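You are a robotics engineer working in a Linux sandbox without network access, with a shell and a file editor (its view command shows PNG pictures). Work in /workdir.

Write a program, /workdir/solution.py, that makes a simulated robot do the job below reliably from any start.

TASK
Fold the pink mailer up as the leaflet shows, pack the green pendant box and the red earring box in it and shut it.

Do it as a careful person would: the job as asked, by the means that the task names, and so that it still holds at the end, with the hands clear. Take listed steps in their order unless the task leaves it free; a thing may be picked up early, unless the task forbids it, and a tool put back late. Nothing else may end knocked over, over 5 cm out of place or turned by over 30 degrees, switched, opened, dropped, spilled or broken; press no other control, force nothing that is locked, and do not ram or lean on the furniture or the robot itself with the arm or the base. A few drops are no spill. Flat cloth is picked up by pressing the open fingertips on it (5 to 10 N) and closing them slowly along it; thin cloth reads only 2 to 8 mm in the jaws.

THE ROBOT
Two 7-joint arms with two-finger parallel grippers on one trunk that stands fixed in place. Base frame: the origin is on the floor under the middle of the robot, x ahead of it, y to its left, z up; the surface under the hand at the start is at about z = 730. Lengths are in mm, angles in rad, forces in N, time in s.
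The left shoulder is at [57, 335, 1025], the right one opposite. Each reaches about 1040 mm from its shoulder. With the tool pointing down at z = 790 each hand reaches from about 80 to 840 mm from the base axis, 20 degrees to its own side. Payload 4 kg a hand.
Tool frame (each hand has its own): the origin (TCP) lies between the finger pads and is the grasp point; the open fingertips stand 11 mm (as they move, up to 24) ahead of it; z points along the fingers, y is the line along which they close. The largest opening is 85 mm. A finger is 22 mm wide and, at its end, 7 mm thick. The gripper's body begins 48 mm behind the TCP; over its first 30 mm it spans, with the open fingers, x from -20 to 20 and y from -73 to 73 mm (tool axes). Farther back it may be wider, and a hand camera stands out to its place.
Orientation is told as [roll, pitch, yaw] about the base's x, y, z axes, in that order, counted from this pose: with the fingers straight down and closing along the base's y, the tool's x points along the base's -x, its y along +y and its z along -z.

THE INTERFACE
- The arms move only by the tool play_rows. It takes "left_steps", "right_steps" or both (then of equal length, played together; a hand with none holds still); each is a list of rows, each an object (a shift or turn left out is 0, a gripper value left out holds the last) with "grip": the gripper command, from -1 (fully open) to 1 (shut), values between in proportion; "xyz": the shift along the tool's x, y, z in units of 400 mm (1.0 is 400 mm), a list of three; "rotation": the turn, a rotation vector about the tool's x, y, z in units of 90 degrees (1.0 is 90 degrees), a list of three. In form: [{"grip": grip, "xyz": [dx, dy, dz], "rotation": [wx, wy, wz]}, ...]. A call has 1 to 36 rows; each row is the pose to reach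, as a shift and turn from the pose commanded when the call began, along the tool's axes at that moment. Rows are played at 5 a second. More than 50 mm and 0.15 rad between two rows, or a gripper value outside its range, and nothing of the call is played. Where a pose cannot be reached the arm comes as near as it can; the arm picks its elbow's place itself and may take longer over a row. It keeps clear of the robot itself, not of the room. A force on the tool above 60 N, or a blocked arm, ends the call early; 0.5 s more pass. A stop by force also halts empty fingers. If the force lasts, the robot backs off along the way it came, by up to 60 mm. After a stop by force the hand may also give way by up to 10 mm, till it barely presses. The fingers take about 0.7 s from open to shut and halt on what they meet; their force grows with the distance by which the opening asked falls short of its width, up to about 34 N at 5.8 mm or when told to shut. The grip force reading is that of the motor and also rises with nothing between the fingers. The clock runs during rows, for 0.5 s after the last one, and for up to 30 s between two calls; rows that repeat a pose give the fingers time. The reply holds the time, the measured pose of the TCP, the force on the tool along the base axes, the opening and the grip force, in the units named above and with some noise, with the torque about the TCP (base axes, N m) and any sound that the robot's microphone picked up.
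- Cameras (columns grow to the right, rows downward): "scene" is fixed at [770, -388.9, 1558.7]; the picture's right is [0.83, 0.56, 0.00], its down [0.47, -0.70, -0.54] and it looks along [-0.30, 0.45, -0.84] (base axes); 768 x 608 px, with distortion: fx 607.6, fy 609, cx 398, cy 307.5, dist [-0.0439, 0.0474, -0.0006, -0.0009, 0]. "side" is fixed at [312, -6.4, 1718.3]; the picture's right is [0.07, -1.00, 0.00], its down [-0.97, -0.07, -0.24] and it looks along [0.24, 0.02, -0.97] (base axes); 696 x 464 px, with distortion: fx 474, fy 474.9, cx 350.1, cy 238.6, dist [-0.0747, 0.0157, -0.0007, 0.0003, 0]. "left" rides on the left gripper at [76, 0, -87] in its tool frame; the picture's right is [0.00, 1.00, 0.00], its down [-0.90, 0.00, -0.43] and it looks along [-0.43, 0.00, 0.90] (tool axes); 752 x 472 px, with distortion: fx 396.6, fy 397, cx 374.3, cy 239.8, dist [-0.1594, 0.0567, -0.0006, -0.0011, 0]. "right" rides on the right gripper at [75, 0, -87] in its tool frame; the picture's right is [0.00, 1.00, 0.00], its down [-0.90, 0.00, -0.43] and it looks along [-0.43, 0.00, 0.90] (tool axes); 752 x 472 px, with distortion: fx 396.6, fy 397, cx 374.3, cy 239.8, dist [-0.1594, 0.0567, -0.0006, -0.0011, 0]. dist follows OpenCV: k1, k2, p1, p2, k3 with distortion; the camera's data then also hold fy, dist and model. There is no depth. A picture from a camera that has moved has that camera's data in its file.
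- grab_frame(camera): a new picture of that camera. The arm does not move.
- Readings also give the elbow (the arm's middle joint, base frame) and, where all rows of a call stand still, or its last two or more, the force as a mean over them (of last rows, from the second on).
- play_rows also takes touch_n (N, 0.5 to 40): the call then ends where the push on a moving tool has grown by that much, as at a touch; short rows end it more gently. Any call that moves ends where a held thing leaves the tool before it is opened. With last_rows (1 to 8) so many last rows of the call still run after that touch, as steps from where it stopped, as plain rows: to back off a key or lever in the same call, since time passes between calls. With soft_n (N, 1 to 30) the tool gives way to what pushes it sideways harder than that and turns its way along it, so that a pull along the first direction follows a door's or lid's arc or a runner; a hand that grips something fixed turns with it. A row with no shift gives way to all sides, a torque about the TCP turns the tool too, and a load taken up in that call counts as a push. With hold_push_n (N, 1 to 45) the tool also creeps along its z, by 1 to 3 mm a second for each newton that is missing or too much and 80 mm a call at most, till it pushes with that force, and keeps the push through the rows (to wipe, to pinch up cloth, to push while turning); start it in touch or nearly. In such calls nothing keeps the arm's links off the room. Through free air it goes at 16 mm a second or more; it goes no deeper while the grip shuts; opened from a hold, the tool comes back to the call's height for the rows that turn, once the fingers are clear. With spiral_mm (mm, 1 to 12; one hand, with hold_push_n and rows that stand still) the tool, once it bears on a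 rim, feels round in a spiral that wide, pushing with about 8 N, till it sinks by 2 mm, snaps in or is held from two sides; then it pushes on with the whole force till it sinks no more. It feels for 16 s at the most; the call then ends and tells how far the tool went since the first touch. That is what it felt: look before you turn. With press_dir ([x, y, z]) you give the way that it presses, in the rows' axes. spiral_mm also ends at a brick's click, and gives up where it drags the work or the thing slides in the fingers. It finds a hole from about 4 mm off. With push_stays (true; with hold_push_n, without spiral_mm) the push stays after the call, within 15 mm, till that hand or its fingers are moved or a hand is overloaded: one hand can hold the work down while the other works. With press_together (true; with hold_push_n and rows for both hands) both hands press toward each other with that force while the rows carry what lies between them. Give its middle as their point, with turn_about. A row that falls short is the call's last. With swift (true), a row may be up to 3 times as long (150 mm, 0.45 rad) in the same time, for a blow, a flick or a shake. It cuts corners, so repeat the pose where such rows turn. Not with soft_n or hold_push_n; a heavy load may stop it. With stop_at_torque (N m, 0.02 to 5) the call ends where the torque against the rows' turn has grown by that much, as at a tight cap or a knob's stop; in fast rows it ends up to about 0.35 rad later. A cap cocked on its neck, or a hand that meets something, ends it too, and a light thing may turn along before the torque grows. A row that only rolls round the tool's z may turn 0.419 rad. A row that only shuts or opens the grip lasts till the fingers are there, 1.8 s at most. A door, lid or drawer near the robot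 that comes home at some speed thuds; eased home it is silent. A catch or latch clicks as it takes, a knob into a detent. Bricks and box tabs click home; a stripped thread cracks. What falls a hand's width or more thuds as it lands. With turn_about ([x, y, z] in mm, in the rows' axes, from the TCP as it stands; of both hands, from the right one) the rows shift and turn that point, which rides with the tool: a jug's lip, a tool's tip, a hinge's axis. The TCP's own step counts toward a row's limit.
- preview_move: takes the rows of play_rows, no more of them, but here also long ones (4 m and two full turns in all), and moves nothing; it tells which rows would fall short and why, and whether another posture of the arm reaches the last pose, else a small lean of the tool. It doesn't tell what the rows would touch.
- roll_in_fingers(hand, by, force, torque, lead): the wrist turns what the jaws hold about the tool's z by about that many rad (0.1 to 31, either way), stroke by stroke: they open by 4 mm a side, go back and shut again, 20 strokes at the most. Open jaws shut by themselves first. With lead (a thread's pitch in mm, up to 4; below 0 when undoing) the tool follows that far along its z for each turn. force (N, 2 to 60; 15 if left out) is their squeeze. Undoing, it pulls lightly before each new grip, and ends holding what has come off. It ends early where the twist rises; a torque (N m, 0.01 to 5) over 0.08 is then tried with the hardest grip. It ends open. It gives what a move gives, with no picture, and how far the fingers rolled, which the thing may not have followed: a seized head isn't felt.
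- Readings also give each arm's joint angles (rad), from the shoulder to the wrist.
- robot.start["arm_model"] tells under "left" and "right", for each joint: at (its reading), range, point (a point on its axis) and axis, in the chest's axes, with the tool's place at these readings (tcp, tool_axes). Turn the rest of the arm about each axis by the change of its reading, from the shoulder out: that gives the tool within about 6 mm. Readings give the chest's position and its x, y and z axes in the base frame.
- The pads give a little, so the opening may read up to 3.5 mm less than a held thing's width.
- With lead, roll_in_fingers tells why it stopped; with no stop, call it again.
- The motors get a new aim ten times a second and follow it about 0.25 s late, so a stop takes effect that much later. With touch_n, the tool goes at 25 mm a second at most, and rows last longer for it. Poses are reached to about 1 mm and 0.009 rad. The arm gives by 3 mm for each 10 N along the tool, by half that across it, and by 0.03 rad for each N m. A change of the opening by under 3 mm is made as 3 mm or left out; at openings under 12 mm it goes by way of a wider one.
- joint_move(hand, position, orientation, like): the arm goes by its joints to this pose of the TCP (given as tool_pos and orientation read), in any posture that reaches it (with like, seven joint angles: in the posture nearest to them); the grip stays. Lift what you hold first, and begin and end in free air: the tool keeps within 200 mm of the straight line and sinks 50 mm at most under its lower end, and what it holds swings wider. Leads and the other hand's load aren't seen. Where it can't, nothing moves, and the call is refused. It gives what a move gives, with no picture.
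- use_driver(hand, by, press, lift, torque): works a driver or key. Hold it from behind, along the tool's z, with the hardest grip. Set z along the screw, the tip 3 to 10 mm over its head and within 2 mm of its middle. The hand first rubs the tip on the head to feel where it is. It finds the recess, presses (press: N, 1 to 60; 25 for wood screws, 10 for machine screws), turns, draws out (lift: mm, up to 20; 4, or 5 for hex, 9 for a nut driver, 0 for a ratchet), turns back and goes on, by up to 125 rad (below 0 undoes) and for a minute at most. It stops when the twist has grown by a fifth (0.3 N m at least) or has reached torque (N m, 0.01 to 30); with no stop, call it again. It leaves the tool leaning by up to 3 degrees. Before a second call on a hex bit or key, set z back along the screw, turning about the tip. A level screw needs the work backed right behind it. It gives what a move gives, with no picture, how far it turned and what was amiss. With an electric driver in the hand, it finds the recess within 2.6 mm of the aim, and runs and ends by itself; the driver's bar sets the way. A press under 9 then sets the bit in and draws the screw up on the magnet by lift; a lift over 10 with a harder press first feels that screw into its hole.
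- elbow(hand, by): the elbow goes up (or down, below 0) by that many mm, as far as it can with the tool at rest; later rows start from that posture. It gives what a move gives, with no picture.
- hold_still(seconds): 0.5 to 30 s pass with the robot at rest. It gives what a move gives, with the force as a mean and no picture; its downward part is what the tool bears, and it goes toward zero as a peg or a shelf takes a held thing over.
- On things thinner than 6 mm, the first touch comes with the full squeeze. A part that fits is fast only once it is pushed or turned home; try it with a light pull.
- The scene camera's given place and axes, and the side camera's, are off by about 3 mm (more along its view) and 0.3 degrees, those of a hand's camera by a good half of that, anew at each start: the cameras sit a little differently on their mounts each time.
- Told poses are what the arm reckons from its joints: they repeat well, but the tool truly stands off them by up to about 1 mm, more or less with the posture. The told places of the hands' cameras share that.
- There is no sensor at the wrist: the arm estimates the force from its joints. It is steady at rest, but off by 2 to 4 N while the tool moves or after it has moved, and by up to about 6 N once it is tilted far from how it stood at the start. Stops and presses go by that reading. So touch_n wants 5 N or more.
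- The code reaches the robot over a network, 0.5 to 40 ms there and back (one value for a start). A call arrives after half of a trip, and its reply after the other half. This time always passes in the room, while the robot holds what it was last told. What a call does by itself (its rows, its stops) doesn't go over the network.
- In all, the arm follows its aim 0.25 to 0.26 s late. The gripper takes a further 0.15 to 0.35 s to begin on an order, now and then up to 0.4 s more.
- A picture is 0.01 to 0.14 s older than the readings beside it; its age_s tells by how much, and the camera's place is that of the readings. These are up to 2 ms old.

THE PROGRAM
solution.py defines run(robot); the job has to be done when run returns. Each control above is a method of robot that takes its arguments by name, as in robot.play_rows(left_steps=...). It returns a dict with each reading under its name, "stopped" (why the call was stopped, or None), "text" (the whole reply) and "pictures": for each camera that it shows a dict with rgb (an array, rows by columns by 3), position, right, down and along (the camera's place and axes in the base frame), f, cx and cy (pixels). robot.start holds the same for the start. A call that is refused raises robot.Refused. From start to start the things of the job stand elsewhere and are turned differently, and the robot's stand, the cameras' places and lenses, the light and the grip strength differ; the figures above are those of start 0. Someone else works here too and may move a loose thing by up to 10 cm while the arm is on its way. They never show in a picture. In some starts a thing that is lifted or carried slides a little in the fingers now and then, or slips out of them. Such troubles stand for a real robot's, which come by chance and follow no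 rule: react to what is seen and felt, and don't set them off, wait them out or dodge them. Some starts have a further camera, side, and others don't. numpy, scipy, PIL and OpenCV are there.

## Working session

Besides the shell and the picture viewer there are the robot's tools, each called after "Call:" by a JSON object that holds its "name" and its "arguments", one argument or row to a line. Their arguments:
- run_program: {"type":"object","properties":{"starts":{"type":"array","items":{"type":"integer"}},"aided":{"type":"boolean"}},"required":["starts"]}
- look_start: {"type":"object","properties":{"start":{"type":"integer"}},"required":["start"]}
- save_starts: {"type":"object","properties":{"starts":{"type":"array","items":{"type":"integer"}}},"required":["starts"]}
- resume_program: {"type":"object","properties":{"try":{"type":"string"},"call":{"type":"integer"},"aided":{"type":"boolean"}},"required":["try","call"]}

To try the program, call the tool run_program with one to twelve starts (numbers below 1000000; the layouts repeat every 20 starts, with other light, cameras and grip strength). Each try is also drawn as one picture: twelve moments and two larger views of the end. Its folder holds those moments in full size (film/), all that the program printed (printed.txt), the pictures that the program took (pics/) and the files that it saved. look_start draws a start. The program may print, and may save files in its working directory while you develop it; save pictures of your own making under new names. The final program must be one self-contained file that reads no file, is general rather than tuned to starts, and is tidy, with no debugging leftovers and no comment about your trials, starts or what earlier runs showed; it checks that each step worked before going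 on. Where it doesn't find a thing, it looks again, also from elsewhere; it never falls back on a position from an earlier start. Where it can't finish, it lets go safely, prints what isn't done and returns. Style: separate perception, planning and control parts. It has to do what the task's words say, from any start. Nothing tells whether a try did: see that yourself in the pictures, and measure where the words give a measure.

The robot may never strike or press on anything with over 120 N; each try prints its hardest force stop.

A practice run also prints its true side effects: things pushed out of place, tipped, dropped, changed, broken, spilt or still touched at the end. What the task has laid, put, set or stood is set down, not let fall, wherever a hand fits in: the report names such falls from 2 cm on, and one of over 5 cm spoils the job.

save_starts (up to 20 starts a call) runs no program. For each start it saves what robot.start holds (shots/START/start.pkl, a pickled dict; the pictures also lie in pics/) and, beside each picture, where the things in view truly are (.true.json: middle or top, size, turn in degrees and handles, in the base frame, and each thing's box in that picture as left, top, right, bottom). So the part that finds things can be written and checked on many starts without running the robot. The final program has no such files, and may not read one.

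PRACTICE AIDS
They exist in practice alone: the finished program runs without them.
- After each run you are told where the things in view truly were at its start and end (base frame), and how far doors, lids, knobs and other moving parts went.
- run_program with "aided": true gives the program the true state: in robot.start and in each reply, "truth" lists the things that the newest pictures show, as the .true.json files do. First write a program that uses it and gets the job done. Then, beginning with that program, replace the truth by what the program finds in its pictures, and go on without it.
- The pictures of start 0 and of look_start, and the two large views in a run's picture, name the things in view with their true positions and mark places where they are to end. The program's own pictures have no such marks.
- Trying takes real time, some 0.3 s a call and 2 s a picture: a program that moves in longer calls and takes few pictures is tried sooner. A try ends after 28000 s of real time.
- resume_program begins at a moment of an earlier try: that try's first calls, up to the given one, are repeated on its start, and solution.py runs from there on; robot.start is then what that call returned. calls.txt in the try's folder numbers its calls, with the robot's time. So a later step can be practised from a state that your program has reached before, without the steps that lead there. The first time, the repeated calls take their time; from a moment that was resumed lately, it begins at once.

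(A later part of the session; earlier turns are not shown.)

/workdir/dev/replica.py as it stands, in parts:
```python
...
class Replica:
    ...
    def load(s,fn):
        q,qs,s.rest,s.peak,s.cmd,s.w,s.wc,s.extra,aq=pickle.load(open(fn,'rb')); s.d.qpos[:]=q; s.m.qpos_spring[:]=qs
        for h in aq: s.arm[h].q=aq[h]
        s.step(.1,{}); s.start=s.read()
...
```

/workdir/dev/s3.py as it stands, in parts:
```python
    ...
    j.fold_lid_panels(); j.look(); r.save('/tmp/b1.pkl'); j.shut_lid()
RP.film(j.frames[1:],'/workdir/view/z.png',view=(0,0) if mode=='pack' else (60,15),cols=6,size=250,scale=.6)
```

```bash
cd /workdir/runs; sed -n 1,135p 047_start0/log.txt | cut -c1-200
```

```text
#1 t3 survey:1544/turn_to L[-174,-52,243|-1,-1,1|w85|j61,22] R[211,245,254|0,1,1|w85|j85,25]  @p-122,476,-44 @g175,685,-17 z10 @r150,548,-2 z11
#2 t6 survey:1544/views L[-98,-84,292|0,-2,-2|w85|j56,34] R[84,92,292|-1,-0,0|w85|j79,14] 
#5 t9 survey:1544/views L[-99,-84,292|0,-0,-0|w85|j-63,140] R[84,93,292|1,-1,1|w85|j-37,122] 
  CAL 0.8,-1.2,0.4 ['0.46,-0.95,-1.61,0.11,0.01,0.02', '1.41,0.24,-3.11,0.00,0.12,-0.00']
  BOX gre 0.7,-0.6,-0.8
  BOX red 2.2,-2.1,-1.0
A [-62. 380.   0.] B [-62. 416.   0.]
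===== raising the front wall
#8 t11 park:1350/turn_to L[-114,-227,270|1,1,-1|w85|j-61,150] R[191,150,270|-1,1,-0|w85|j-27,140] 
#9 t14 park:1350/pick R[179,209,129|2,0,0|w66|j21,62] 
  BOX red -1.5,-1.9,-0.1
#11 t15 park:1350/pick R[143,235,56|-0,0,0|w66|j13,69] 
  BOX red -9.7,-0.8,-2.7
#13 t18 park:1350/pick R[145,241,7|0,0,-0|w45|j11,70] 
#14 t19 park:1350/pick R[146,240,54|-0,1,-1|w45|j13,70] 
#15 t22 park:1351 R[169,405,53|0,1,0|w45|j-16,163]  @r280,650,90 z57
#16 t23 park:1352/set_down R[169,403,21|-0,0,-1|w45|j-15,162] 
#17 t24 park:1352/set_down R[168,405,7|0,-1,1|w45|j-15,162]  STOP stopped in row 1 (right hand): the force on the tool changed by as much as 
#18 t27 park:1352/set_down R[173,399,93|1,0,-0|w51|j-18,163] 
#19 t29 park:1354 R[193,149,269|-1,2,0|w85|j-30,139] 
#20 t31 look:1034/views L[-73,-106,292|0,0,-1|w85|j-73,136] R[112,70,292|0,-1,0|w85|j-41,121] 
  LOOK err 1.1,-1.6,0.5 sup 0.99  0.1s
  BOX gre 1.5,1.4,-1.0
  BOX red -25.3,-11.9,30.3
#23 t36 raise_front_wall:1110/turn_to L[30,-138,60|-2,-2,1|w0|j-23,-3] R[42,31,60|-0,-0,0|w0|j51,7] 
  CONFIRM False err 1.1,-1.6,0.5 n186 m0.98
#26 t38 raise_front_wall:1111/hold_down R[42,32,6|0,1,0|w0|j48,15] 
#27 t39 raise_front_wall:1111/press R[41,31,5|2,-1,24|w0|j48,18] 
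#28 t40 raise_front_wall:1111/press R[41,32,4|8,0,41|w0|j48,19] 
#29 t41 raise_front_wall:1111/press R[41,31,4|1,0,40|w0|j49,20] 
  CONFIRM False err 1.1,-1.6,0.5 n156 m0.98
#32 t43 raise_front_wall:1112/lift_edge L[29,-137,0|-0,0,1|w0|j-14,-8] R[41,31,4|1,0,40|w0|j49,20] 
#33 t47 raise_front_wall:1112/push_along L[29,-113,37|-2,-2,-0|w0|j-20,-5] R[41,32,4|1,0,40|w0|j49,20] front=7
#34 t48 raise_front_wall:1112/push_along L[29,-131,38|-0,-1,2|w0|j-20,-5] R[41,32,4|1,0,40|w0|j49,20] 
#35 t49 raise_front_wall:1112/lift_edge L[29,-138,-0|-1,-1,2|w0|j-14,-8] R[41,32,4|1,-0,40|w0|j49,20] 
#36 t53 raise_front_wall:1112/lift_edge L[28,-119,30|-3,-15,6|w0|j-19,-6] R[43,30,4|1,1,40|w0|j49,20] front=35
#37 t56 raise_front_wall:1113 L[29,-45,45|3,-5,1|w0|j-31,8] R[42,31,4|1,0,40|w0|j49,20] front=117
#38 t58 raise_front_wall:1114/wait L[29,-45,45|3,-5,0|w0|j-31,8] R[42,31,4|1,0,40|w0|j49,20] 
#39 t60 raise_front_wall:1115 L[29,-111,35|-0,-1,1|w0|j-26,4] R[42,31,4|1,1,39|w0|j49,20] front=64
#40 t61 raise_front_wall:1116/ease R[41,31,6|-1,-0,0|w0|j49,14] 
#41 t67 look:1034/views L[-73,-106,291|-1,-1,-1|w85|j-77,132] R[111,70,292|-1,-0,-0|w85|j-71,99] 
  LOOK err 0.4,-1.5,0.4 sup 0.99 front=63/64 0.2s
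  BOX gre 0.9,1.4,-0.8
  BOX red -32.8,-11.5,28.8
===== raising the back wall
#44 t69 raise_back_wall:1156/turn_to L[-27,-85,111|0,-1,1|w60|j-43,89] R[276,148,269|-0,-0,0|w85|j-76,126] 
  CONFIRM False err 0.4,-1.5,0.4 n388 m0.98
#47 t73 raise_back_wall:1156/pinch_front_wall L[-27,-62,35|3,-1,7|w3|j-27,78] front=78 @p-120,477,-44
#48 t78 raise_back_wall:1158/slide L[-27,-62,35|1,0,4|w3|j12,19]  @p-64,381,0
#49 t82 raise_back_wall:1159/turn_to R[54,188,101|-0,0,1|w0|j-10,-0] 
#50 t84 raise_back_wall:1160/hold_down L[-28,-62,35|-2,0,9|w3|j12,20] R[53,188,7|-1,0,-0|w0|j-12,6] 
#51 t85 raise_back_wall:1160/press R[53,188,4|-1,1,9|w0|j-13,7] 
#52 t86 raise_back_wall:1160/press R[53,188,4|2,-3,18|w0|j-13,7] 
#53 t87 raise_back_wall:1160/press R[53,188,4|-0,0,17|w0|j-14,8] 
  CONFIRM False err 2.0,-1.0,0.0 n165 m0.95
#56 t92 raise_back_wall:1161 L[-27,39,131|-1,0,11|w3|j-14,63] R[55,113,4|0,1,17|w0|j-13,8] back=112 front=8 @p-65,457,0 tilt113
#57 t98 raise_back_wall:1162/wait L[-27,39,131|-1,0,11|w3|j-14,63] R[55,113,4|0,2,17|w0|j-14,8] 
#58 t100 raise_back_wall:1163 L[-28,-12,131|-3,-2,1|w3|j-16,59] R[55,157,4|0,2,16|w0|j-14,8] back=64 front=47 @p-65,413,0 tilt64
#59 t102 raise_back_wall:1164/ease R[53,155,7|-0,0,-0|w0|j-12,6] 
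#60 t104 raise_back_wall:1165 R[202,155,55|-0,1,0|w0|j-13,16] 
#61 t108 raise_back_wall:1166 L[-27,-58,36|1,0,7|w3|j1,32] back=54 front=84 @p-64,381,0
#62 t110 raise_back_wall:1167/slide L[-27,-58,36|-2,-4,6|w3|j-1,36]  @p-64,417,0
#63 t113 raise_back_wall:1168/release_front_wall L[-27,-90,93|-2,0,-1|w60|j25,19] front=52
#64 t114 raise_back_wall:1169 R[203,152,220|1,-0,1|w0|j-11,5] 
#65 t119 look:1034/views L[-124,-25,291|-1,-1,0|w85|j-8,161] R[131,-26,292|-1,0,-1|w85|j-91,92] 
  LOOK err 0.8,-1.1,-0.3 sup 0.95 back=53/54 front=51/52 0.4s
  BOX gre -1.3,-6.3,-2.6
  BOX red 0.7,-7.8,-0.4
===== setting both walls upright
#68 t126 overbend_walls:1178/turn_to L[46,-133,99|-1,-2,1|w0|j-0,-31] R[145,-2,60|0,1,-0|w76|j3,-48] 
  CONFIRM False err 0.8,-1.1,-0.3 n220 m0.96
#71 t127 overbend_walls:1179/hold_down R[145,-2,10|0,1,-0|w76|j-3,-34] 
#72 t129 overbend_walls:1179/press R[145,-3,7|0,-2,31|w79|j-5,-30] 
#73 t130 overbend_walls:1179/press R[145,-4,7|1,0,43|w80|j-5,-29] RI=2
  CONFIRM False err 0.8,-1.1,-0.3 n129 m0.82
#76 t132 overbend_walls:1182 L[45,-132,29|-2,-2,1|w0|j-7,-25] R[145,-4,7|-0,-2,43|w81|j-5,-28] 
#77 t136 overbend_walls:1183/push_round L[46,-29,33|-5,-10,12|w0|j-4,-20] R[145,-4,7|-0,-2,43|w81|j-5,-28] front=140 LFE=-4 RFE=-4
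#78 t143 overbend_walls:1183/wait L[46,-27,31|-4,-7,8|w0|j-4,-19] R[145,-4,7|-0,-2,42|w81|j-5,-28] front=144 LFE=-15 RFE=-15
#79 t146 overbend_walls:1183/push_round L[45,-80,48|0,1,2|w0|j-4,-23] R[145,-4,7|-0,-2,43|w81|j-5,-28] front=84 LFE=-1 RFE=-1
#80 t147 overbend_walls:1184 L[46,-80,98|0,-0,-2|w0|j-1,-27] R[145,-4,7|-0,-2,43|w81|j-5,-28] 
#81 t150 overbend_walls:1186 L[46,221,153|-2,-1,-1|w0|j6,-19] R[145,-4,7|-0,-2,42|w81|j-5,-28] 
#82 t156 overbend_walls:1187 L[47,74,82|-1,-0,0|w0|j-3,-18] R[145,-4,6|-0,-2,43|w81|j-5,-28] back=84
#83 t158 overbend_walls:1188/push_round L[46,30,34|-1,8,6|w0|j1,-15] R[145,-4,7|0,-2,42|w81|j-6,-27] back=138 LBE=-3 RBE=-3
#84 t166 overbend_walls:1188/wait L[46,29,32|-1,6,4|w0|j1,-15] R[145,-4,6|1,-3,43|w81|j-6,-27] back=142 LBE=-11 RBE=-11
#85 t167 overbend_walls:1188/push_round L[47,64,44|0,-1,1|w0|j-12,-21] R[145,-4,6|1,-3,43|w81|j-6,-27] back=91 LBE=-1 RBE=-1
#86 t172 overbend_walls:1189 L[-138,111,264|1,-1,-0|w0|j-15,12] R[145,-4,7|1,-3,43|w81|j-6,-27] back=81
#87 t173 overbend_walls:1190/ease R[146,-1,11|-1,0,-0|w80|j-3,-34]  STOP stopped in row 3 (right hand): the held thing left the tool; the commanded 
#88 t174 overbend_walls:1190/ease R[145,-1,10|-0,1,-0|w76|j-3,-34] 
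#89 t180 look:1034/views L[-125,-25,292|-0,-0,-1|w85|j-90,122] R[129,-25,292|-1,0,-1|w85|j-97,82] 
  LOOK err 1.5,0.1,0.4 sup 0.98 back=81/81 front=139/84 0.4s
  BOX gre -4.0,-20.0,-3.0
  BOX red -20.0,-8.0,30.0
===== folding the right ears in
#92 t186 fold_ears:1194/turn_to L[-34,-9,100|-2,-1,-2|w0|j8,-89] R[152,-30,100|0,1,-0|w0|j-87,114] 
  CONFIRM False err 1.5,0.1,0.4 n234 m0.84
#95 t187 fold_ears:1195/hold_down L[-34,-9,6|-0,1,0|w0|j-3,-76] 
#96 t189 fold_ears:1195/press L[-35,-9,5|-1,-4,27|w0|j-4,-75] 
#97 t190 fold_ears:1195/press L[-34,-9,5|-0,-1,29|w0|j-5,-75] 
  CONFIRM False err 1.5,0.1,0.4 n104 m0.93
#100 t191 fold_ears:1199 L[-34,-9,5|-1,-0,28|w0|j-5,-75] R[144,-77,26|0,0,-0|w0|j-72,99] 
#101 t196 fold_ears:1200/push_round L[-34,-9,5|-1,-1,29|w0|j-5,-75] R[59,-30,13|-1,2,0|w0|j-73,104] front=78 RFE=148
#102 t202 fold_ears:1200/wait L[-34,-9,5|-1,-1,28|w0|j-5,-75] R[59,-30,13|-1,2,0|w0|j-73,104] 
#103 t203 fold_ears:1200/push_round L[-34,-9,5|-1,-0,29|w0|j-5,-75] R[104,-29,13|1,0,-1|w0|j-73,108] RFE=87
#104 t204 fold_ears:1201 L[-34,-9,5|-1,-1,28|w0|j-5,-75] R[149,-29,26|-1,2,-1|w0|j-76,118] 
#105 t206 fold_ears:1199 L[-34,-9,5|-1,-0,28|w0|j-5,-75] R[143,78,25|-1,-0,1|w0|j-81,129] 
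#106 t211 fold_ears:1200/push_round L[-34,-9,5|-1,-0,28|w0|j-5,-75] R[59,29,14|1,-1,1|w0|j-77,70] back=78 RBE=144
#107 t216 fold_ears:1200/wait L[-34,-9,5|-1,-1,29|w0|j-5,-75] R[59,30,14|0,-1,1|w0|j-77,70] 
#108 t218 fold_ears:1200/push_round L[-34,-9,5|-1,-1,29|w0|j-5,-75] R[104,30,13|0,1,-1|w0|j-68,99] back=76 RBE=83
#109 t219 fold_ears:1201 L[-34,-9,5|-1,-0,29|w0|j-5,-75] R[148,30,26|-2,1,-2|w0|j-71,115] 
#110 t220 fold_ears:1202 L[-34,-9,5|-1,-0,28|w0|j-5,-75] R[152,-30,25|1,1,0|w0|j-73,119] 
#111 t221 fold_ears:1203/ease L[-34,-8,6|-1,-1,1|w0|j-3,-76] 
#112 t227 look:1034/views L[-125,-24,292|-0,-1,-1|w85|j-104,99] R[130,-24,291|-1,1,1|w85|j-95,85] 
  LOOK err 0.9,-1.0,0.4 sup 0.80 RFE=88/87 RBE=86/83 0.4s
  BOX gre 0.8,2.6,0.2
  BOX red -20.0,-8.0,20.0
===== folding the left ears in
#115 t232 fold_ears:1194/turn_to L[-148,-33,100|-1,-2,1|w0|j-92,136] R[38,-9,99|1,0,0|w0|j8,-108] 
  CONFIRM False err 0.9,-1.0,0.4 n265 m0.80
#118 t234 fold_ears:1195/hold_down R[38,-9,6|0,1,-1|w0|j2,-100] 
#119 t235 fold_ears:1195/press R[38,-9,5|2,-2,23|w0|j1,-99] 
#120 t236 fold_ears:1195/press R[38,-9,5|2,-1,28|w0|j1,-99] 
  CONFIRM False err 0.9,-1.0,0.4 n152 m0.94
#123 t238 fold_ears:1199 L[-141,-81,26|-1,-1,-3|w0|j-81,133] R[38,-9,5|2,-1,28|w0|j1,-99] 
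#124 t242 fold_ears:1200/push_round L[-56,-32,14|-2,1,0|w0|j-80,125] R[38,-9,5|2,-1,28|w0|j1,-99] LFE=152
#125 t248 fold_ears:1200/wait L[-56,-32,15|-1,1,0|w0|j-80,125] R[38,-9,5|2,-1,28|w0|j1,-99] 
#126 t249 fold_ears:1200/push_round L[-100,-32,14|1,-2,-2|w0|j-80,131] R[38,-9,5|2,-1,28|w0|j1,-99] LFE=88
#127 t250 fold_ears:1201 L[-145,-32,27|2,0,-1|w0|j-83,138] R[38,-9,5|2,-1,28|w0|j1,-99] 
#128 t252 fold_ears:1199 L[-142,76,27|0,-1,-0|w0|j-87,144] R[38,-9,5|2,-1,28|w0|j1,-99] 
#129 t257 fold_ears:1200/push_round L[-56,29,14|-3,-2,0|w0|j-76,103] R[38,-9,5|2,-1,28|w0|j1,-99] LBE=147
#130 t263 fold_ears:1200/wait L[-57,29,14|-3,-2,-0|w0|j-76,103] R[38,-9,5|2,-1,28|w0|j1,-99] 
#131 t264 fold_ears:1200/push_round L[-100,29,14|1,-0,-3|w0|j-78,131] R[38,-9,5|2,-1,28|w0|j1,-99] LBE=85
#132 t265 fold_ears:1201 L[-146,26,26|0,-0,-2|w0|j-81,140] R[38,-10,5|2,-1,28|w0|j1,-99] 
#133 t266 fold_ears:1202 L[-149,-34,26|-1,0,-0|w0|j-81,141] R[38,-10,5|2,-1,28|w0|j1,-99] 
#134 t267 fold_ears:1203/ease R[38,-9,6|1,-0,2|w0|j2,-100] 
#135 t274 look:1034/views L[-126,-26,292|-1,-1,1|w85|j-102,102] R[129,-26,291|-1,0,-2|w85|j-99,79] 
```

```bash
cd /workdir/runs; sed -n 136,300p 047_start0/log.txt | grep -v "BOX" | sed 's/|j[-0-9,]*\]/]/g' | cut -c1-190
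```

```text
  LOOK err 0.9,-1.2,0.4 sup 0.96 LFE=87/88 LBE=85/85 0.4s
===== raising the left side
#138 t280 crease_side:1209/turn_to L[-235,-4,100|-1,0,-0|w0] R[37,-10,100|-1,1,0|w0] 
  CONFIRM False err 0.9,-1.2,0.4 n158 m0.85
#141 t282 crease_side:1211/hold_down R[38,-9,6|-0,-0,-1|w0] 
#142 t283 crease_side:1211/press R[38,-9,5|2,-3,31|w0] 
#143 t284 crease_side:1211/press R[38,-9,5|2,-3,38|w0] 
#144 t285 crease_side:1211/press R[38,-9,5|2,-2,40|w0] 
  CONFIRM False err 0.9,-1.2,0.4 n91 m0.92
#147 t287 crease_side:1213/lift_edge L[-236,-3,0|-2,-1,1|w0] R[38,-9,5|2,-2,40|w0] 
#148 t291 crease_side:1213/push_along L[-216,-2,40|-8,-2,2|w0] R[38,-9,5|2,-1,40|w0] LI=21 LS=15
#149 t292 crease_side:1213/push_along L[-229,-3,38|-1,-0,0|w0] R[38,-9,5|2,-2,40|w0] LI=5 LS=1
#150 t294 crease_side:1213/lift_edge L[-235,-3,-0|-1,0,0|w0] R[38,-9,5|2,-2,39|w0] 
#151 t297 crease_side:1213/lift_edge L[-208,2,33|-6,-0,3|w0] R[38,-10,5|2,-2,40|w0] LI=34 LS=14
#152 t303 crease_side:1214 L[-88,1,105|-3,0,2|w0] R[38,-10,5|2,-2,40|w0] LI=47 LO=70
#153 t306 crease_side:1215/wait L[-88,0,105|-3,0,1|w0] R[38,-10,5|2,-2,40|w0] 
#154 t310 crease_side:1216 L[-214,1,140|-0,1,-0|w0] R[38,-10,5|2,-2,40|w0] LI=24
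#155 t314 crease_side:1218 L[-138,-4,53|0,-1,0|w50] R[38,-10,5|2,-2,40|w0] LO=36 LS=4
#156 t316 crease_side:1219 L[-93,-4,69|-2,-1,2|w15] R[38,-10,5|2,-1,40|w0] LI=14 LO=76 LS=1
#157 t318 crease_side:1220 L[-94,-4,69|-3,-1,1|w3] R[38,-10,5|2,-2,40|w0] LBE=87 LI=2 LO=81 LS=-3
#158 t321 crease_side:1223 L[-144,-5,26|-20,-1,22|w3] R[37,-11,5|2,-1,40|w0] LBE=85 LFE=91 LI=4 LO=19 LS=94
#159 t326 crease_side:1225/wait L[-143,-7,26|-18,-0,19|w3] R[37,-10,5|2,-2,40|w0] LI=1 LS=98
#160 t329 crease_side:1226 L[-119,-7,58|-3,1,2|w3] R[37,-10,5|2,-1,40|w0] LFE=88 LI=3 LO=56 LS=54
#161 t333 crease_side:1227 L[-175,-8,125|-0,0,-1|w44] R[37,-10,5|2,-2,40|w0] LI=11
#162 t334 crease_side:1228/ease R[37,-9,6|-0,1,-1|w0] 
#163 t340 look:1034/views L[-127,-25,292|2,0,-1|w85] R[128,-25,292|-0,1,-0|w85] LO=40
  LOOK err 0.6,-1.2,0.2 sup 0.97 LO=40/40 LS=60/54 0.4s
===== rolling the left side into its slots
#166 t345 roll_side:1243/turn_to L[-174,-6,125|-1,-0,0|w45] R[83,-1,100|0,1,-0|w78] 
  CONFIRM False err 0.6,-1.2,0.2 n236 m0.97
#169 t346 roll_side:1244/steady_far_side R[83,-1,72|0,1,0|w78] 
#170 t350 roll_side:1244/steady_far_side R[82,-14,57|1,1,2|w47] back=81 front=92 @p-65,426,1 STOP stopped in row 6 (right hand): the held thing left the tool; the commanded 
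#171 t351 roll_side:1244/steady_far_side R[82,-14,55|0,-3,6|w48] 
  CONFIRM False err 1.6,-11.2,-0.8 n204 m0.46
#174 t353 withdraw:1075/back_out L[-209,-17,186|0,-0,0|w45] 
#175 t356 withdraw:1075/back_out R[83,-17,120|-1,0,1|w45] front=85 RFE=85
#176 t360 look:1034/views L[-126,-34,292|-2,-0,-2|w85] R[129,-38,288|-1,1,-0|w85] 
  LOOK err 0.6,-1.6,-0.0 sup 0.94 LO=39/40 LI=8/11 LS=58/54 0.6s
#179 t367 roll_side:1243/turn_to L[-174,-6,125|0,-1,-0|w45] R[84,-1,97|1,0,-2|w78] 
  CONFIRM False err 0.6,-1.6,-0.0 n252 m0.94
#182 t368 roll_side:1244/steady_far_side R[85,-1,68|-1,-0,0|w78] 
#183 t371 roll_side:1244/steady_far_side R[84,-21,54|1,1,4|w48] front=92 @p-66,447,1 STOP stopped in row 6 (right hand): the held thing left the tool; the commanded 
#184 t372 roll_side:1244/steady_far_side R[82,-21,53|0,1,4|w49] RFE=89
  CONFIRM True err 1.6,-20.6,-0.0 n223 m0.20
#187 t374 withdraw:1075/back_out L[-209,-28,186|0,-1,-1|w45] 
#188 t377 withdraw:1075/back_out R[83,-25,121|1,-0,1|w47] front=85 RFE=87
#189 t382 look:1034/views L[-126,-43,292|0,0,-1|w85] R[127,-47,290|1,-1,-1|w85] 
  LOOK err 0.8,-1.7,0.2 sup 0.96 LO=40/40 LI=10/11 LS=55/54 0.5s
#192 t388 roll_side:1243/turn_to L[-174,-7,125|1,-1,1|w45] R[83,-1,98|-0,0,-0|w78] 
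  CONFIRM False err 0.8,-1.7,0.2 n255 m0.92
#195 t390 roll_side:1244/steady_far_side R[82,-3,69|-0,-1,1|w78] 
#196 t393 roll_side:1244/steady_far_side R[82,-27,53|-0,-3,5|w49] front=92 @p-68,467,3
  CONFIRM True err 2.8,-22.7,-1.8 n223 m0.16
#199 t395 withdraw:1075/back_out L[-209,-25,186|-1,-1,-0|w45] 
#200 t397 withdraw:1075/back_out R[83,-30,120|-0,0,1|w46] front=85 RFE=85
#201 t402 look:1034/views L[-127,-40,291|-2,-1,0|w85] R[128,-53,290|-0,1,0|w85] 
  LOOK err 1.3,-2.0,-0.5 sup 0.94 LO=40/39 LI=13/11 LS=52/54 0.5s
#204 t406 slide_back:1145/turn_to L[-30,-79,112|1,1,-1|w60] R[242,-88,268|1,0,1|w85] 
  CONFIRM False err 1.3,-2.0,-0.5 n300 m0.98
#207 t409 slide_back:1145/pinch_front_wall L[-30,-59,34|-1,-1,-0|w3] front=81
#208 t411 slide_back:1146/slide L[-30,-59,34|-1,1,1|w3] back=79 @p-63,417,0 tilt1
#209 t413 slide_back:1147/release_front_wall L[-30,-70,98|-2,-1,0|w60]  @p-63,413,0
#210 t416 look:1034/views L[-127,-21,292|0,-1,2|w85] R[129,-21,290|-1,1,-0|w85] 
  LOOK err 0.3,-1.8,0.2 sup 0.97  0.1s
#213 t422 roll_side:1243/turn_to L[-175,-7,125|-0,-1,2|w45] R[84,-1,97|0,-0,0|w78] 
  CONFIRM False err 0.3,-1.8,0.2 n260 m0.95
#216 t423 roll_side:1244/steady_far_side R[83,-2,69|0,2,0|w78] 
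#217 t426 roll_side:1244/steady_far_side R[82,1,57|0,-3,13|w48] back=90 front=92 lid=-6 RBE=85
  CONFIRM False err 1.3,-1.8,0.2 n228 m0.69
#220 t427 roll_side:1245 L[-160,-7,68|-1,-1,-1|w45] R[82,1,57|-0,-2,13|w48] 
#221 t433 roll_side:1246 L[-68,-5,13|-2,0,1|w33] LBE=90 LFE=90 LI=57 LO=90 LS=99 STOP stopped in row 25 (left hand): the held thing left the tool; the commanded 
#222 t434 roll_side:1246 R[81,0,58|3,-1,14|w48] RFE=86
#223 t434 roll_side:1246 L[-68,-5,12|-4,0,6|w33] R[81,0,58|2,-2,14|w48] 
#224 t436 roll_side:1248 L[-80,-6,12|-1,1,6|w9] R[80,-1,57|-1,-2,11|w47] LI=109 LS=71
#225 t439 roll_side:1249 L[-80,-6,9|-6,-6,46|w9] R[80,-2,57|-1,-1,10|w47] LI=98 LS=83 ['heard: click, click']
#226 t441 roll_side:1252 L[-80,-7,7|-1,-0,2|w30] R[80,-1,57|0,-2,12|w47] LI=96
#227 t443 roll_side:1253 L[-75,-7,74|-2,-0,1|w0] R[80,-1,57|0,-2,12|w47] lid=-4
#228 t445 roll_side:1254 L[-74,-7,66|-6,-3,32|w0] R[80,-1,57|-0,-2,11|w47] LI=86 LS=94
#229 t446 roll_side:1255 L[-75,-7,73|-2,-2,1|w0] R[81,-1,57|0,-2,11|w47] 
#230 t447 roll_side:1258/ease R[81,-4,70|1,-1,-0|w45] front=91 lid=-2 RBE=82 RFE=82 @p-62,415,1
#231 t452 look:1034/views L[-129,-25,292|-1,-3,-1|w85] R[126,-30,291|1,0,-1|w85] 
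  LOOK err 1.0,-1.6,0.2 sup 0.94 LO=91/90 LI=103/86 LS=5/93 front=84/91 0.5s
===== raising the right side
#234 t458 crease_side:1209/turn_to L[-35,-10,100|-1,-1,0|w0] R[238,-1,99|1,1,-1|w0] 
  CONFIRM False err 1.0,-1.6,0.2 n146 m0.77
#237 t460 crease_side:1211/hold_down L[-35,-8,7|-2,-1,4|w0] 
#238 t461 crease_side:1211/press L[-35,-7,5|-1,-1,39|w0] front=86
#239 t462 crease_side:1211/press L[-35,-7,5|-2,-2,45|w0] 
  CONFIRM False err 1.0,-0.6,-0.8 n85 m0.81
#242 t464 crease_side:1213/lift_edge L[-35,-7,5|-2,-2,44|w0] R[237,-4,0|1,-2,4|w0] 
#243 t468 crease_side:1213/push_along L[-36,-7,5|-2,-2,45|w0] R[218,-5,37|8,-2,4|w0] RI=21 RS=14
#244 t469 crease_side:1213/push_along L[-36,-7,5|-2,-2,45|w0] R[230,-5,36|-0,0,-2|w0] RI=5 RS=0
#245 t471 crease_side:1213/lift_edge L[-36,-7,5|-2,-3,45|w0] R[237,-3,0|1,0,0|w0] 
#246 t474 crease_side:1213/lift_edge L[-36,-7,5|-2,-3,45|w0] R[215,-2,34|11,-1,5|w0] RI=29 RS=11
#247 t480 crease_side:1214 L[-36,-7,5|-3,-3,45|w0] R[89,-1,104|1,1,2|w0] RFE=86 RI=51 RO=68
#248 t484 crease_side:1215/wait L[-36,-7,5|-3,-3,45|w0] R[89,-1,104|1,1,1|w0] 
#249 t486 crease_side:1216 L[-36,-7,5|-3,-3,46|w0] R[215,-2,141|0,-0,0|w0] RBE=83 RI=27
#250 t490 crease_side:1218 L[-36,-7,5|-3,-2,45|w0] R[140,-6,53|-0,-0,-0|w50] RO=35 RS=1
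#251 t492 crease_side:1219 L[-36,-7,5|-3,-2,45|w0] R[96,-5,70|2,0,3|w15] RBE=88 RI=18 RO=75 RS=-1
#252 t494 crease_side:1220 L[-36,-7,5|-3,-2,45|w0] R[96,-5,69|2,2,0|w3] RFE=88 RI=7 RO=80 RS=-6
#253 t497 crease_side:1223 L[-36,-7,4|-3,-2,45|w0] R[144,-5,25|18,-2,13|w3] RBE=83 RFE=90 RI=10 RO=17 RS=92
#254 t503 crease_side:1225/wait L[-35,-7,5|-4,-2,46|w0] R[144,-5,24|15,-0,10|w3] RI=4 RS=97
#255 t505 crease_side:1226 L[-35,-7,5|-4,-2,45|w0] R[121,-5,58|2,3,0|w3] RBE=86 RFE=87 RI=7 RO=54 RS=52
#256 t509 crease_side:1227 L[-35,-7,5|-4,-2,45|w0] R[176,-6,125|1,0,-1|w44] RI=16
#257 t511 crease_side:1228/ease L[-34,-7,6|-1,-1,-0|w0]  @p-63,413,2
#258 t517 look:1034/views L[-127,-19,292|-1,-0,-1|w85] R[127,-26,292|0,-0,-1|w85] 
  LOOK err 1.4,-1.2,-0.1 sup 0.94 RO=36/54 RS=68/51 RI=-0/16 0.4s
===== rolling the right side into its slots
#261 t523 roll_side:1243/turn_to L[-78,-1,100|-1,-1,0|w0] R[175,-5,125|-1,1,1|w45] 
  CONFIRM False err 1.4,-1.2,-0.1 n158 m0.75
#264 t524 roll_side:1244/steady_far_side L[-78,-1,71|-1,1,2|w0] 
#265 t525 roll_side:1244/steady_far_side L[-77,-1,67|-4,-3,20|w0] front=88
  CONFIRM False err 1.4,-1.2,-0.1 n135 m0.66
#268 t527 roll_side:1245 L[-77,-1,67|-4,-3,20|w0] R[163,-5,69|-2,1,0|w45] RO=37
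#269 t532 roll_side:1246 L[-77,-1,67|-4,-3,20|w0] R[69,-5,11|1,-0,3|w32] RBE=90 RFE=90 RI=58 RO=90 RS=99
#270 t534 roll_side:1248 L[-77,-1,67|-3,-2,20|w0] R[80,-6,12|-1,-1,4|w9] RI=110 RS=70
#271 t536 roll_side:1249 L[-76,-1,67|-3,-2,19|w0] R[80,-5,6|5,-6,34|w9] RI=98 RS=83 ['heard: click, click']
#272 t538 roll_side:1252 L[-76,-1,67|-3,-2,20|w0] R[81,-6,7|2,0,0|w30] 
#273 t540 roll_side:1253 L[-76,-1,67|-3,-2,20|w0] R[76,-6,74|1,-0,1|w0] 
#274 t542 roll_side:1254 L[-76,-1,67|-3,-1,20|w0] R[74,-6,67|6,-4,26|w0] RI=86 RS=94
#275 t543 roll_side:1255 L[-76,-1,67|-3,-2,20|w0] R[76,-6,74|0,1,0|w0] 
#276 t544 roll_side:1258/ease L[-78,-1,72|-1,0,-0|w0] 
#277 t549 look:1034/views L[-128,-21,292|-1,0,1|w85] R[127,-28,292|-1,0,-0|w85] 
  LOOK err 1.0,-0.3,0.0 sup 0.84 RO=86/90 RI=100/86 RS=56/93 0.5s
===== packing the green pendant box
#280 t551 pack:1357/turn_to L[-241,-13,269|2,-0,1|w85] R[240,-32,269|1,-0,-2|w85] 
#281 t554 pack:1357/pick R[246,222,129|-1,-1,1|w72] 
#283 t556 pack:1357/pick R[240,265,57|-1,-0,1|w72] 
#285 t558 pack:1357/pick R[246,267,17|1,-2,6|w71]  @g175,688,-17 z10
#286 t559 withdraw:1075/back_out L[-241,-13,269|-1,-1,-1|w85] 
#287 t560 withdraw:1075/back_out R[246,266,16|-1,-0,-0|w71]  STOP stopped in row 1 (right hand): the force on the tool changed by as much as 
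#288 t562 withdraw:1075/back_out R[240,267,82|1,-1,-2|w71]  @g170,688,-17 z76 tilt1
#289 t566 look:1034/views L[-118,-27,293|-2,-1,1|w85] R[135,-25,295|-1,1,-1|w85]  @p-70,416,0 @g46,389,10 z10 ['heard: thud']
  LOOK err 1.6,-1.2,-0.3 sup 0.87 RI=100/86 0.1s
#292 t568 pack:1357/turn_to L[-238,-25,270|2,-1,-1|w85] R[242,-23,272|1,-0,0|w85] 
#293 t571 pack:1357/pick R[116,-70,132|1,-2,0|w70] 
#295 t573 pack:1357/pick R[112,-29,59|-1,-0,0|w70] 
#297 t576 pack:1357/pick R[115,-27,20|0,-1,27|w0]  @p-72,417,0 @g43,397,10 z10
#298 t577 withdraw:1075/back_out L[-236,-26,270|0,-2,1|w85] R[115,-27,20|0,-1,27|w0] 
#299 t579 withdraw:1075/back_out R[112,-31,79|2,-1,0|w64] 
#300 t582 look:1034/views L[-124,-25,292|-2,-1,-2|w85] R[130,-27,279|-1,0,0|w85] 
```

```bash
cd /workdir/runs/047_start0; ls pics | head -8; ls pics | wc -l; python3 -c "
import pickle
R=pickle.load(open('records.pkl','rb'))
for r in R:
    if r['kind']=='moved' and 160<r['n']<222: print(r['n'],r['where'],r['pics'])
"; sed -n 1,22p /workdir/dev/v1.py; sed -n 1,159p /workdir/dev/replica.py | cut -c1-220 | head -120
```

```text
000_left.json
000_left.png
000_right.json
000_right.png
000_scene.json
000_scene.png
000_side.json
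000_side.png
236
168 roll_side:1243/has_moved [(45, 'left'), (46, 'right')]
173 roll_side:1244/has_moved [(47, 'left'), (48, 'right')]
181 roll_side:1243/has_moved [(51, 'left'), (52, 'right')]
186 roll_side:1244/has_moved [(53, 'left'), (54, 'right')]
194 roll_side:1243/has_moved [(57, 'left'), (58, 'right')]
198 roll_side:1244/has_moved [(59, 'left'), (60, 'right')]
206 slide_back:1145/has_moved [(63, 'left'), (64, 'right')]
215 roll_side:1243/has_moved [(67, 'left'), (68, 'right')]
219 roll_side:1244/has_moved [(69, 'left'), (70, 'right')]
import sys,time,pickle,numpy as np,cv2
G={}; exec(compile(open('a_head.py').read()+open('p_see.py').read(),'see','exec'),G); globals().update(G)
L=pickle.load(open('layouts.pkl','rb'))
def tp(t): return vec(-t['centre'][1],t['centre'][0],(t['yaw']+270)%360-180)
def draw(fit,k,rgb):
    im=cv2.resize(np.ascontiguousarray(rgb[...,::-1]),None,fx=2,fy=2,interpolation=cv2.INTER_CUBIC); e=fit.edges(2)[k]; fr=fit.shape.frames(fit.state)
    for p,s in zip(e.picture.pixels(carried(fr,e.owner,e.flat),fit.offsets),e.strength): cv2.circle(im,tuple(np.round(p*2+.5).astype(int)),2,(0,200,0) if s>.5 else (255,0,0),-1)
    return im
if __name__=='__main__':
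  E=[]
  for i in range(20):
    st=pickle.load(open(f'../shots/{i}/start.pkl','rb')); t0=time.time(); P={n:Picture(n,d) for n,d in st['pictures'].items() if n!='side'}; off=defaultdict(lambda:np.zeros(6))
    f=Fit(MAILER,state_at((0,0,0)),list(P.values()),off); pts=MAILER.skin(f.state,22)
    sc=f.search(pts,np.full(len(pts),1/len(pts)),(-60,480),380,range(-180,180,5),7); c=place_of(f.state)-tp(L[i]['pink mailer']); t1=time.time()
    f.pictures=[P['left'],P['right']]; f.refine(); e=place_of(f.state)-tp(L[i]['pink mailer']); E.append(e)
    out=f'{i} sc{sc:.2f} {np.round(c)} {np.round(e,1)} sup{f.support():.2f} n{len(f.strengths())} t{t1-t0:.1f},{time.time()-t1:.1f}'
    if i==8: cv2.imwrite('../view/z.png',draw(f,0,st['pictures']['left']['rgb']))
    for B in(GREEN_BOX,RED_BOX):
        g=Fit(B,B.state((0,0,0)),list(P.values()),off); sc=g.search(*B.probes(),(50,560),380,range(-90,90,10) if B is GREEN_BOX else range(-45,45,10),4); c=place_of(g.state)-tp(L[i][B.name])
        g.pictures=f.pictures; g.refine(widths=(8,5,3,3)); out+=f' | {sc:.2f} {np.round(c)} {np.round(place_of(g.state)-tp(L[i][B.name]),1)} {g.support():.2f}'
    print(out)
  print(np.mean(E,0),np.std(E,0))
"""My own rough MuJoCo model of the blank and two floating hands (bench frame), with the robot's API, for trying paths."""
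import numpy as np, mujoco, pickle, cv2
from scipy.spatial.transform import Rotation as Rot
import model as Md, geo
TB=np.array([[0.,-1,0],[1,0,0],[0,0,1]]); ZT=np.array([0,0,730.])
LEN=dict(front=160,back=160,lid=143,flap=133,ear=60,outer=110,top=102,inner=102,wing=96)
LONG={'front':'front wall','back':'back wall','lid':'lid','flap':'tuck flap','outer':'outer wall','top':'wall top','inner':'inner wall','wing':'lid wing','ear':'ear'}
def f(a): return ' '.join(f'{x:.6f}' for x in np.ravel(a))
def quat(R): return Rot.from_matrix(R).as_quat()[[3,0,1,2]]
def mat(q): return Rot.from_quat(np.array(q)[[1,2,3,0]]).as_matrix()
class Refused(Exception): pass
class Replica:
    Refused=Refused
    def __init__(s,place,K=1.5e-3/12,mu=.37,boxes=(),rev=-10,start=18,locked={}):
        meshes='';s.K=K
        def geom(n,poly,tag=''):
            nonlocal meshes
            v=[(x,y,z) for x,y in poly for z in(0,2.6)]; meshes+=f'<mesh name="{n}{tag}" vertex="{f(np.array(v)/1e3)}"/>'
            return f'<geom name="{n}{tag}" type="mesh" mesh="{n}{tag}" density="190" contype="1" conaffinity="7"/>'
        def rect(n,x0,x1,y0,y1,tag): return f'<geom name="{n}{tag}" type="box" pos="{f(np.array([(x0+x1)/2,(y0+y1)/2,1.3])/1e3)}" size="{f(np.abs([x1-x0,y1-y0,2.6])/2e3)}" density="190" contype="1" conaffinity="7"/>'
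        def body(n):
            par,piv,ax,poly=Md.PANELS[n]; k=n.split()[-1]; sg=-1 if n.startswith('left') else 1
            if par is None:
                g='<freejoint name="floor"/>'+rect(n,-74.5,74.5,-54,54,'')
                for sg in(1,-1):
                    g+=rect(n,sg*79,sg*83,-54,54,f'#{sg}')
                    for a,b in((-54,-39),(-17,17),(39,54)): g+=rect(n,sg*74.5,sg*79,a,b,f'#{sg}{a}')
            else:
                g=f'<joint name="{n}" type="hinge" pos="{f(np.array([*piv,1.3])/1e3)}" axis="{ax[0]} {ax[1]} 0" range="{rev} 179" stiffness="{(30 if n in locked else K*LEN[k]*57.3)}" damping="{(.3 if n in locked else K*L
                if k=='inner':
                    poly=[(x if abs(x)<200 else sg*217,y) for x,y in poly]; g+=rect(n,sg*217,sg*219,20,36,'#a')+rect(n,sg*217,sg*219,-20,-36,'#b')
                if k=='outer': poly=[(x if abs(x)>84 else sg*84.4,y) for x,y in poly]
                if k in('front','back'): poly=[(x,y if abs(y)!=54 else np.sign(y)*55.4) for x,y in poly]
                g+=geom(n,poly)
            return f'<body name="{n}">{g}'+''.join(body(c) for c,v in Md.PANELS.items() if v[0]==n)+'</body>'
        B=body('floor'); s.hb=Md.hand_boxes(85); half=(len([b for b in s.hb if b[3] in('pad','fing','knuck','foll','coup','drv')]))//2
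        eq=''
        for h in('left','right'):
            gs=['','','']
            for i,(c,R,hh,nm) in enumerate(s.hb):
                gs[(1+i//half) if nm in('pad','fing') else 0]+=f'<geom name="{h[0].upper()}.{nm}#{i}" type="box" size="{f(hh/1e3)}" pos="{f(c/1e3)}" quat="{f(quat(R if np.linalg.det(R)>0 else R*[1,-1,1]))}" mass="0" cont
            ine=lambda m,I:f'<inertial pos="0 0 0" mass="{m}" diaginertia="{I} {I} {I}"/>'
            B+=f'<body name="{h}" gravcomp="1">'+ine(1,.01)+''.join(f'<joint name="{h}{i}" type="slide" axis="{f(np.eye(3)[i])}" stiffness="{1800}" damping="110" frictionloss="1"/>' for i in range(3))+f'<joint name="{h}r
            for j,sg in((1,1),(2,-1)): B+=f'<body name="{h}f{j}" gravcomp="1">'+ine(.2,1e-3)+f'<joint name="{h}f{j}" type="slide" axis="0 {sg} 0" range="-0.0425 0" damping="100"/>{gs[j]}</body>'
            B+='</body>'; eq+=f'<joint joint1="{h}f1" joint2="{h}f2" solref="0.004 1" solimp="0.99 0.999 0.001"/>'
        s.boxes=boxes
        for n,sz,p in boxes: B+=f'<body name="{n}" pos="{p[0]/1e3} {p[1]/1e3} {(sz[2]/2+(p[3] if len(p)>3 else 0))/1e3}" euler="0 0 {p[2]}"><freejoint/><geom name="{n}" type="box" size="{f(np.array(sz)/2e3)}" mass=".03" 
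        xml=f'''<mujoco><option timestep="0.002" integrator="implicitfast" cone="elliptic" impratio="100"><flag multiccd="enable"/></option>
        <default><geom friction="{mu} .005 .0001" solref="0.004 1" solimp="0.97 0.995 0.0005"/><joint solreflimit="0.005 1"/></default><asset>{meshes}</asset>
        <worldbody><geom name="table" type="plane" size="2 2 .1" contype="4" conaffinity="3"/>{B}</worldbody><equality>{eq}</equality></mujoco>'''
        s.m=m=mujoco.MjModel.from_xml_string(xml); s.d=d=mujoco.MjData(m); s.half=half
        m.geom_sameframe[:]=0; m.dof_armature[:3]=.2; m.dof_armature[3:6]=6e-4; mujoco.mj_setConst(m,d)
            if m.body(b).name.startswith(('left','right')) and ' ' not in m.body(b).name: m.body_bvhadr[b]=-1
        m.opt.disableflags|=mujoco.mjtDisableBit.mjDSBL_MIDPHASE
        d.qpos[:7]=[place[0]/1e3,place[1]/1e3,0,*quat(Md.turn((0,0,1),place[2]))]
        s.names=[n for n in Md.PANELS if n!='floor']; s.qa=np.array([m.joint(n).qposadr[0] for n in s.names]); s.rest=np.zeros(len(s.names)); s.peak=s.rest.copy(); s.lock=np.array([n in locked for n in s.names]); s.lockv
        s.cmd={};s.w={};s.wc={};s.extra={};s.arm={};s.touch={};s.frames=[];s.warn={};s.startno=start
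        for h,p in(('left',(-284,559,254)),('right',(200,505,264))):
            s.cmd[h]=(np.array(p,float),np.array([[0.,-1,0],[-1,0,0],[0,0,-1]])); s.w[h]=s.wc[h]=85.; s.extra[h]=np.zeros(3); s.arm[h]=geo.Arm(h,start); s.aim(h,*s.cmd[h]); a=m.joint(h+'0').qposadr[0]; d.qpos[a:a+7]=m.qp
        s.step(.3,{}); s.start=s.read()
    def save(s,fn): pickle.dump((s.d.qpos.copy(),s.m.qpos_spring.copy(),s.rest,s.peak,s.cmd,s.w,s.wc,s.extra,{h:a.q for h,a in s.arm.items()}),open(fn,'wb'))
    def load(s,fn):
        q,qs,s.rest,s.peak,s.cmd,s.w,s.wc,s.extra,aq=pickle.load(open(fn,'rb')); s.d.qpos[:]=q; s.m.qpos_spring[:]=qs
        for h in aq: s.arm[h].q=aq[h]
        s.step(.1,{}); s.start=s.read()
    def aim(s,h,p,R):
        a=s.m.joint(h+'0').qposadr[0]; s.m.qpos_spring[a:a+3]=(p+s.extra[h])/1e3; s.m.qpos_spring[a+3:a+7]=quat(R)
    def pose(s,h):
        a=s.m.joint(h+'0').qposadr[0]; return s.d.qpos[a:a+3]*1e3,mat(s.d.qpos[a+3:a+7])
    def width(s,h): return float(np.clip(85+2e3*s.d.joint(h+'f1').qpos[0],0,85))
    def force(s,h):
        a=s.m.joint(h+'0').qposadr[0]; return (s.d.qpos[a:a+3]-s.m.qpos_spring[a:a+3])*1800
    def step(s,T,goal,push=None):
        m,d=s.m,s.d; n=max(1,int(round(T/.01))); st={h:(*s.cmd[h],Rot.from_matrix(s.cmd[h][1].T@goal[h][1]).as_rotvec()) for h in goal}
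        for i in range(1,n+1):
            for h in('left','right'):
                if h in goal: p,R,rv=st[h]; s.cmd[h]=(p+(goal[h][0]-p)*i/n,R@Rot.from_rotvec(rv*i/n).as_matrix())
                if push and h in goal:
                    u=s.cmd[h][1]@push[1]; s.extra[h]=s.extra[h]+u*np.clip((push[0]+s.force(h)@u)*2,-60,60)*.01
                if h in goal or i==1: s.aim(h,*s.cmd[h])
                w=s.width(h); s.wc[h]+=np.clip(s.w[h]-s.wc[h],-1.2,1.2); tgt=s.wc[h]-(6 if s.w[h]==0 and s.wc[h]<1 else 0)
                for j in'12': d.qfrc_applied[m.joint(h+'f'+j).dofadr[0]]=np.clip((tgt-w)*5.9,-34,34)
                if abs(w-getattr(s,'lw'+h,-9))>.3:
                    setattr(s,'lw'+h,w); g0=m.geom(f'{h[0].upper()}.pad#0').id
                    for k,(c,R,hh,nm) in enumerate(Md.hand_boxes(w)[:2*s.half]):
                        g=m.geom(f'{h[0].upper()}.{nm}#{k}').id
                        if nm in('pad','fing'): m.geom_pos[g][2]=c[2]/1e3
                        else: m.geom_pos[g]=c/1e3; m.geom_quat[g]=quat(R if np.linalg.det(R)>0 else R*[1,-1,1]); m.geom_size[g]=hh/1e3; m.geom_rbound[g]=np.linalg.norm(hh)/1e3
            th=np.degrees(d.qpos[s.qa]); up=np.maximum(.623*th-4.2-s.rest,0); dn=np.maximum(s.rest-th-np.maximum(9,.33*(s.peak-th)),0)
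            s.rest=s.rest+(up-dn)*.01; s.peak=np.maximum(s.peak,s.rest); m.qpos_spring[s.qa]=np.radians(np.where(s.lock,s.lockv,th-np.clip(th-s.rest,-12,12)))
            mujoco.mj_step(m,d,5)
            if i%5==0:
                acc={}; F=np.zeros(6)
                for k in range(d.ncon):
                    c=d.contact[k]; a,b=sorted(m.geom(g).name.split('#')[0] for g in c.geom)
                    if b=='table' and a[1]!='.': continue
                    mujoco.mj_contactForce(m,d,k,F); acc[a+'>'+b]=acc.get(a+'>'+b,0)+F[0]
                for k,v in acc.items():
                    if v>.15: s.touch[k]=max(s.touch.get(k,0),v)
    def angles(s): return dict(zip(s.names,np.degrees(s.d.qpos[s.qa])))
    def snap(s):
        p=s.d.qpos[:3]*1e3; R=mat(s.d.qpos[3:7]); Rz=Md.turn((0,0,1),Rot.from_matrix(R).as_euler('ZYX',degrees=True)[0])
        return s.angles(),[(R.T@(s.pose(h)[0]-p),R.T@s.pose(h)[1],s.width(h)) for h in('left','right')]
    def read(s,stopped=None):
        r={'t':s.d.time,'stopped':stopped,'text':'','pictures':{}}
        for h in('left','right'):
            p,R=s.pose(h); r[h+'_tool_pos']=TB.T@(p+ZT); r[h+'_orientation']=Rot.from_matrix(TB.T@R@geo.R0).as_euler('xyz'); r[h+'_width']=s.width(h); r[h+'_ft_force']=TB.T@s.force(h)
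        R=mat(s.d.qpos[3:7]); T=[dict(name='pink mailer',centre=TB.T@(s.d.qpos[:3]*1e3+ZT),yaw=Rot.from_matrix(R).as_euler('ZYX',degrees=True)[0]-90,tilt=round(np.degrees(np.arccos(min(1,R[2,2])))))]
        for n,a in s.angles().items(): w=n.split(); T.append(dict(name='pink mailer '+' '.join(w[:-1]+[LONG[w[-1]]]),now=a))
        for n,sz,p in s.boxes: b=s.d.body(n); R=b.xmat.reshape(3,3); T.append(dict(name=n,centre=TB.T@(b.xpos*1e3+ZT),yaw=np.degrees(np.arctan2(R[1,0],R[0,0]))-90,size=sz,tilt=round(np.degrees(np.arccos(min(1,R[2,2])))))
        r['truth']=T; return r
    def note(s,k,v,low=True):
        if k not in s.warn or (v<s.warn[k])==low: s.warn[k]=round(float(v),2)
    def check(s,moved):
        for h in moved:
            p,R=s.cmd[h]; a=s.arm[h]; e,mg=a.ik(TB.T@(p+ZT),TB.T@R)
            if e>1: s.note(h[0]+' ik',e,False)
            if mg.min()<.06: s.note(f'{h[0]} j{mg.argmin()+1}',mg.min())
            dist=np.linalg.norm(a.P[5]-a.P[1])
```

```bash
cd /workdir/runs/047_start0; ls pics | sed -n 95,102p; cat > /workdir/dev/mont.py <<'E'
import sys,glob,cv2,numpy as np
# mont.py run out cols no:cam[:x0,y0,x1,y1] ...
run,cols=sys.argv[1],int(sys.argv[2]); ims=[]
for a in sys.argv[3:]:
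    p=a.split(':'); r=run
    if '/' in p[0]: r,p[0]=p[0].split('/')
    f=glob.glob(f'/workdir/runs/{r}/pics/{int(p[0]):03d}_{p[1]}*.png')[0]; im=cv2.imread(f)
    if len(p)>2: x0,y0,x1,y1=map(int,p[2].split(',')); im=im[y0:y1,x0:x1]
    im=cv2.resize(im,(752,472),interpolation=cv2.INTER_CUBIC); cv2.putText(im,a,(5,20),0,.6,(0,0,255),2); ims.append(im)
while len(ims)%cols: ims.append(ims[0]*0)
cv2.imwrite('/workdir/view/z.png',np.vstack([np.hstack(ims[i:i+cols]) for i in range(0,len(ims),cols)]))
E
python3 /workdir/dev/mont.py 047_start0 2 47:left 48:right 69:left 70:right
```

```text
199_right.json
199_right.png
201_left.json
201_left.png
202_right.json
202_right.png
207_left.json
207_left.pngTraceback (most recent call last):
  File "/workdir/dev/mont.py", line 7, in <module>
    f=glob.glob(f'/workdir/runs/{r}/pics/{int(p[0]):03d}_{p[1]}*.png')[0]; im=cv2.imread(f)
      ~~~~~~~~~~~~~~~~~~~~~~~~~~~~~~~~~~~~~~~~~~~~~~~~~~~~~~~~~~~~~~~~^^^
IndexError: list index out of range
```

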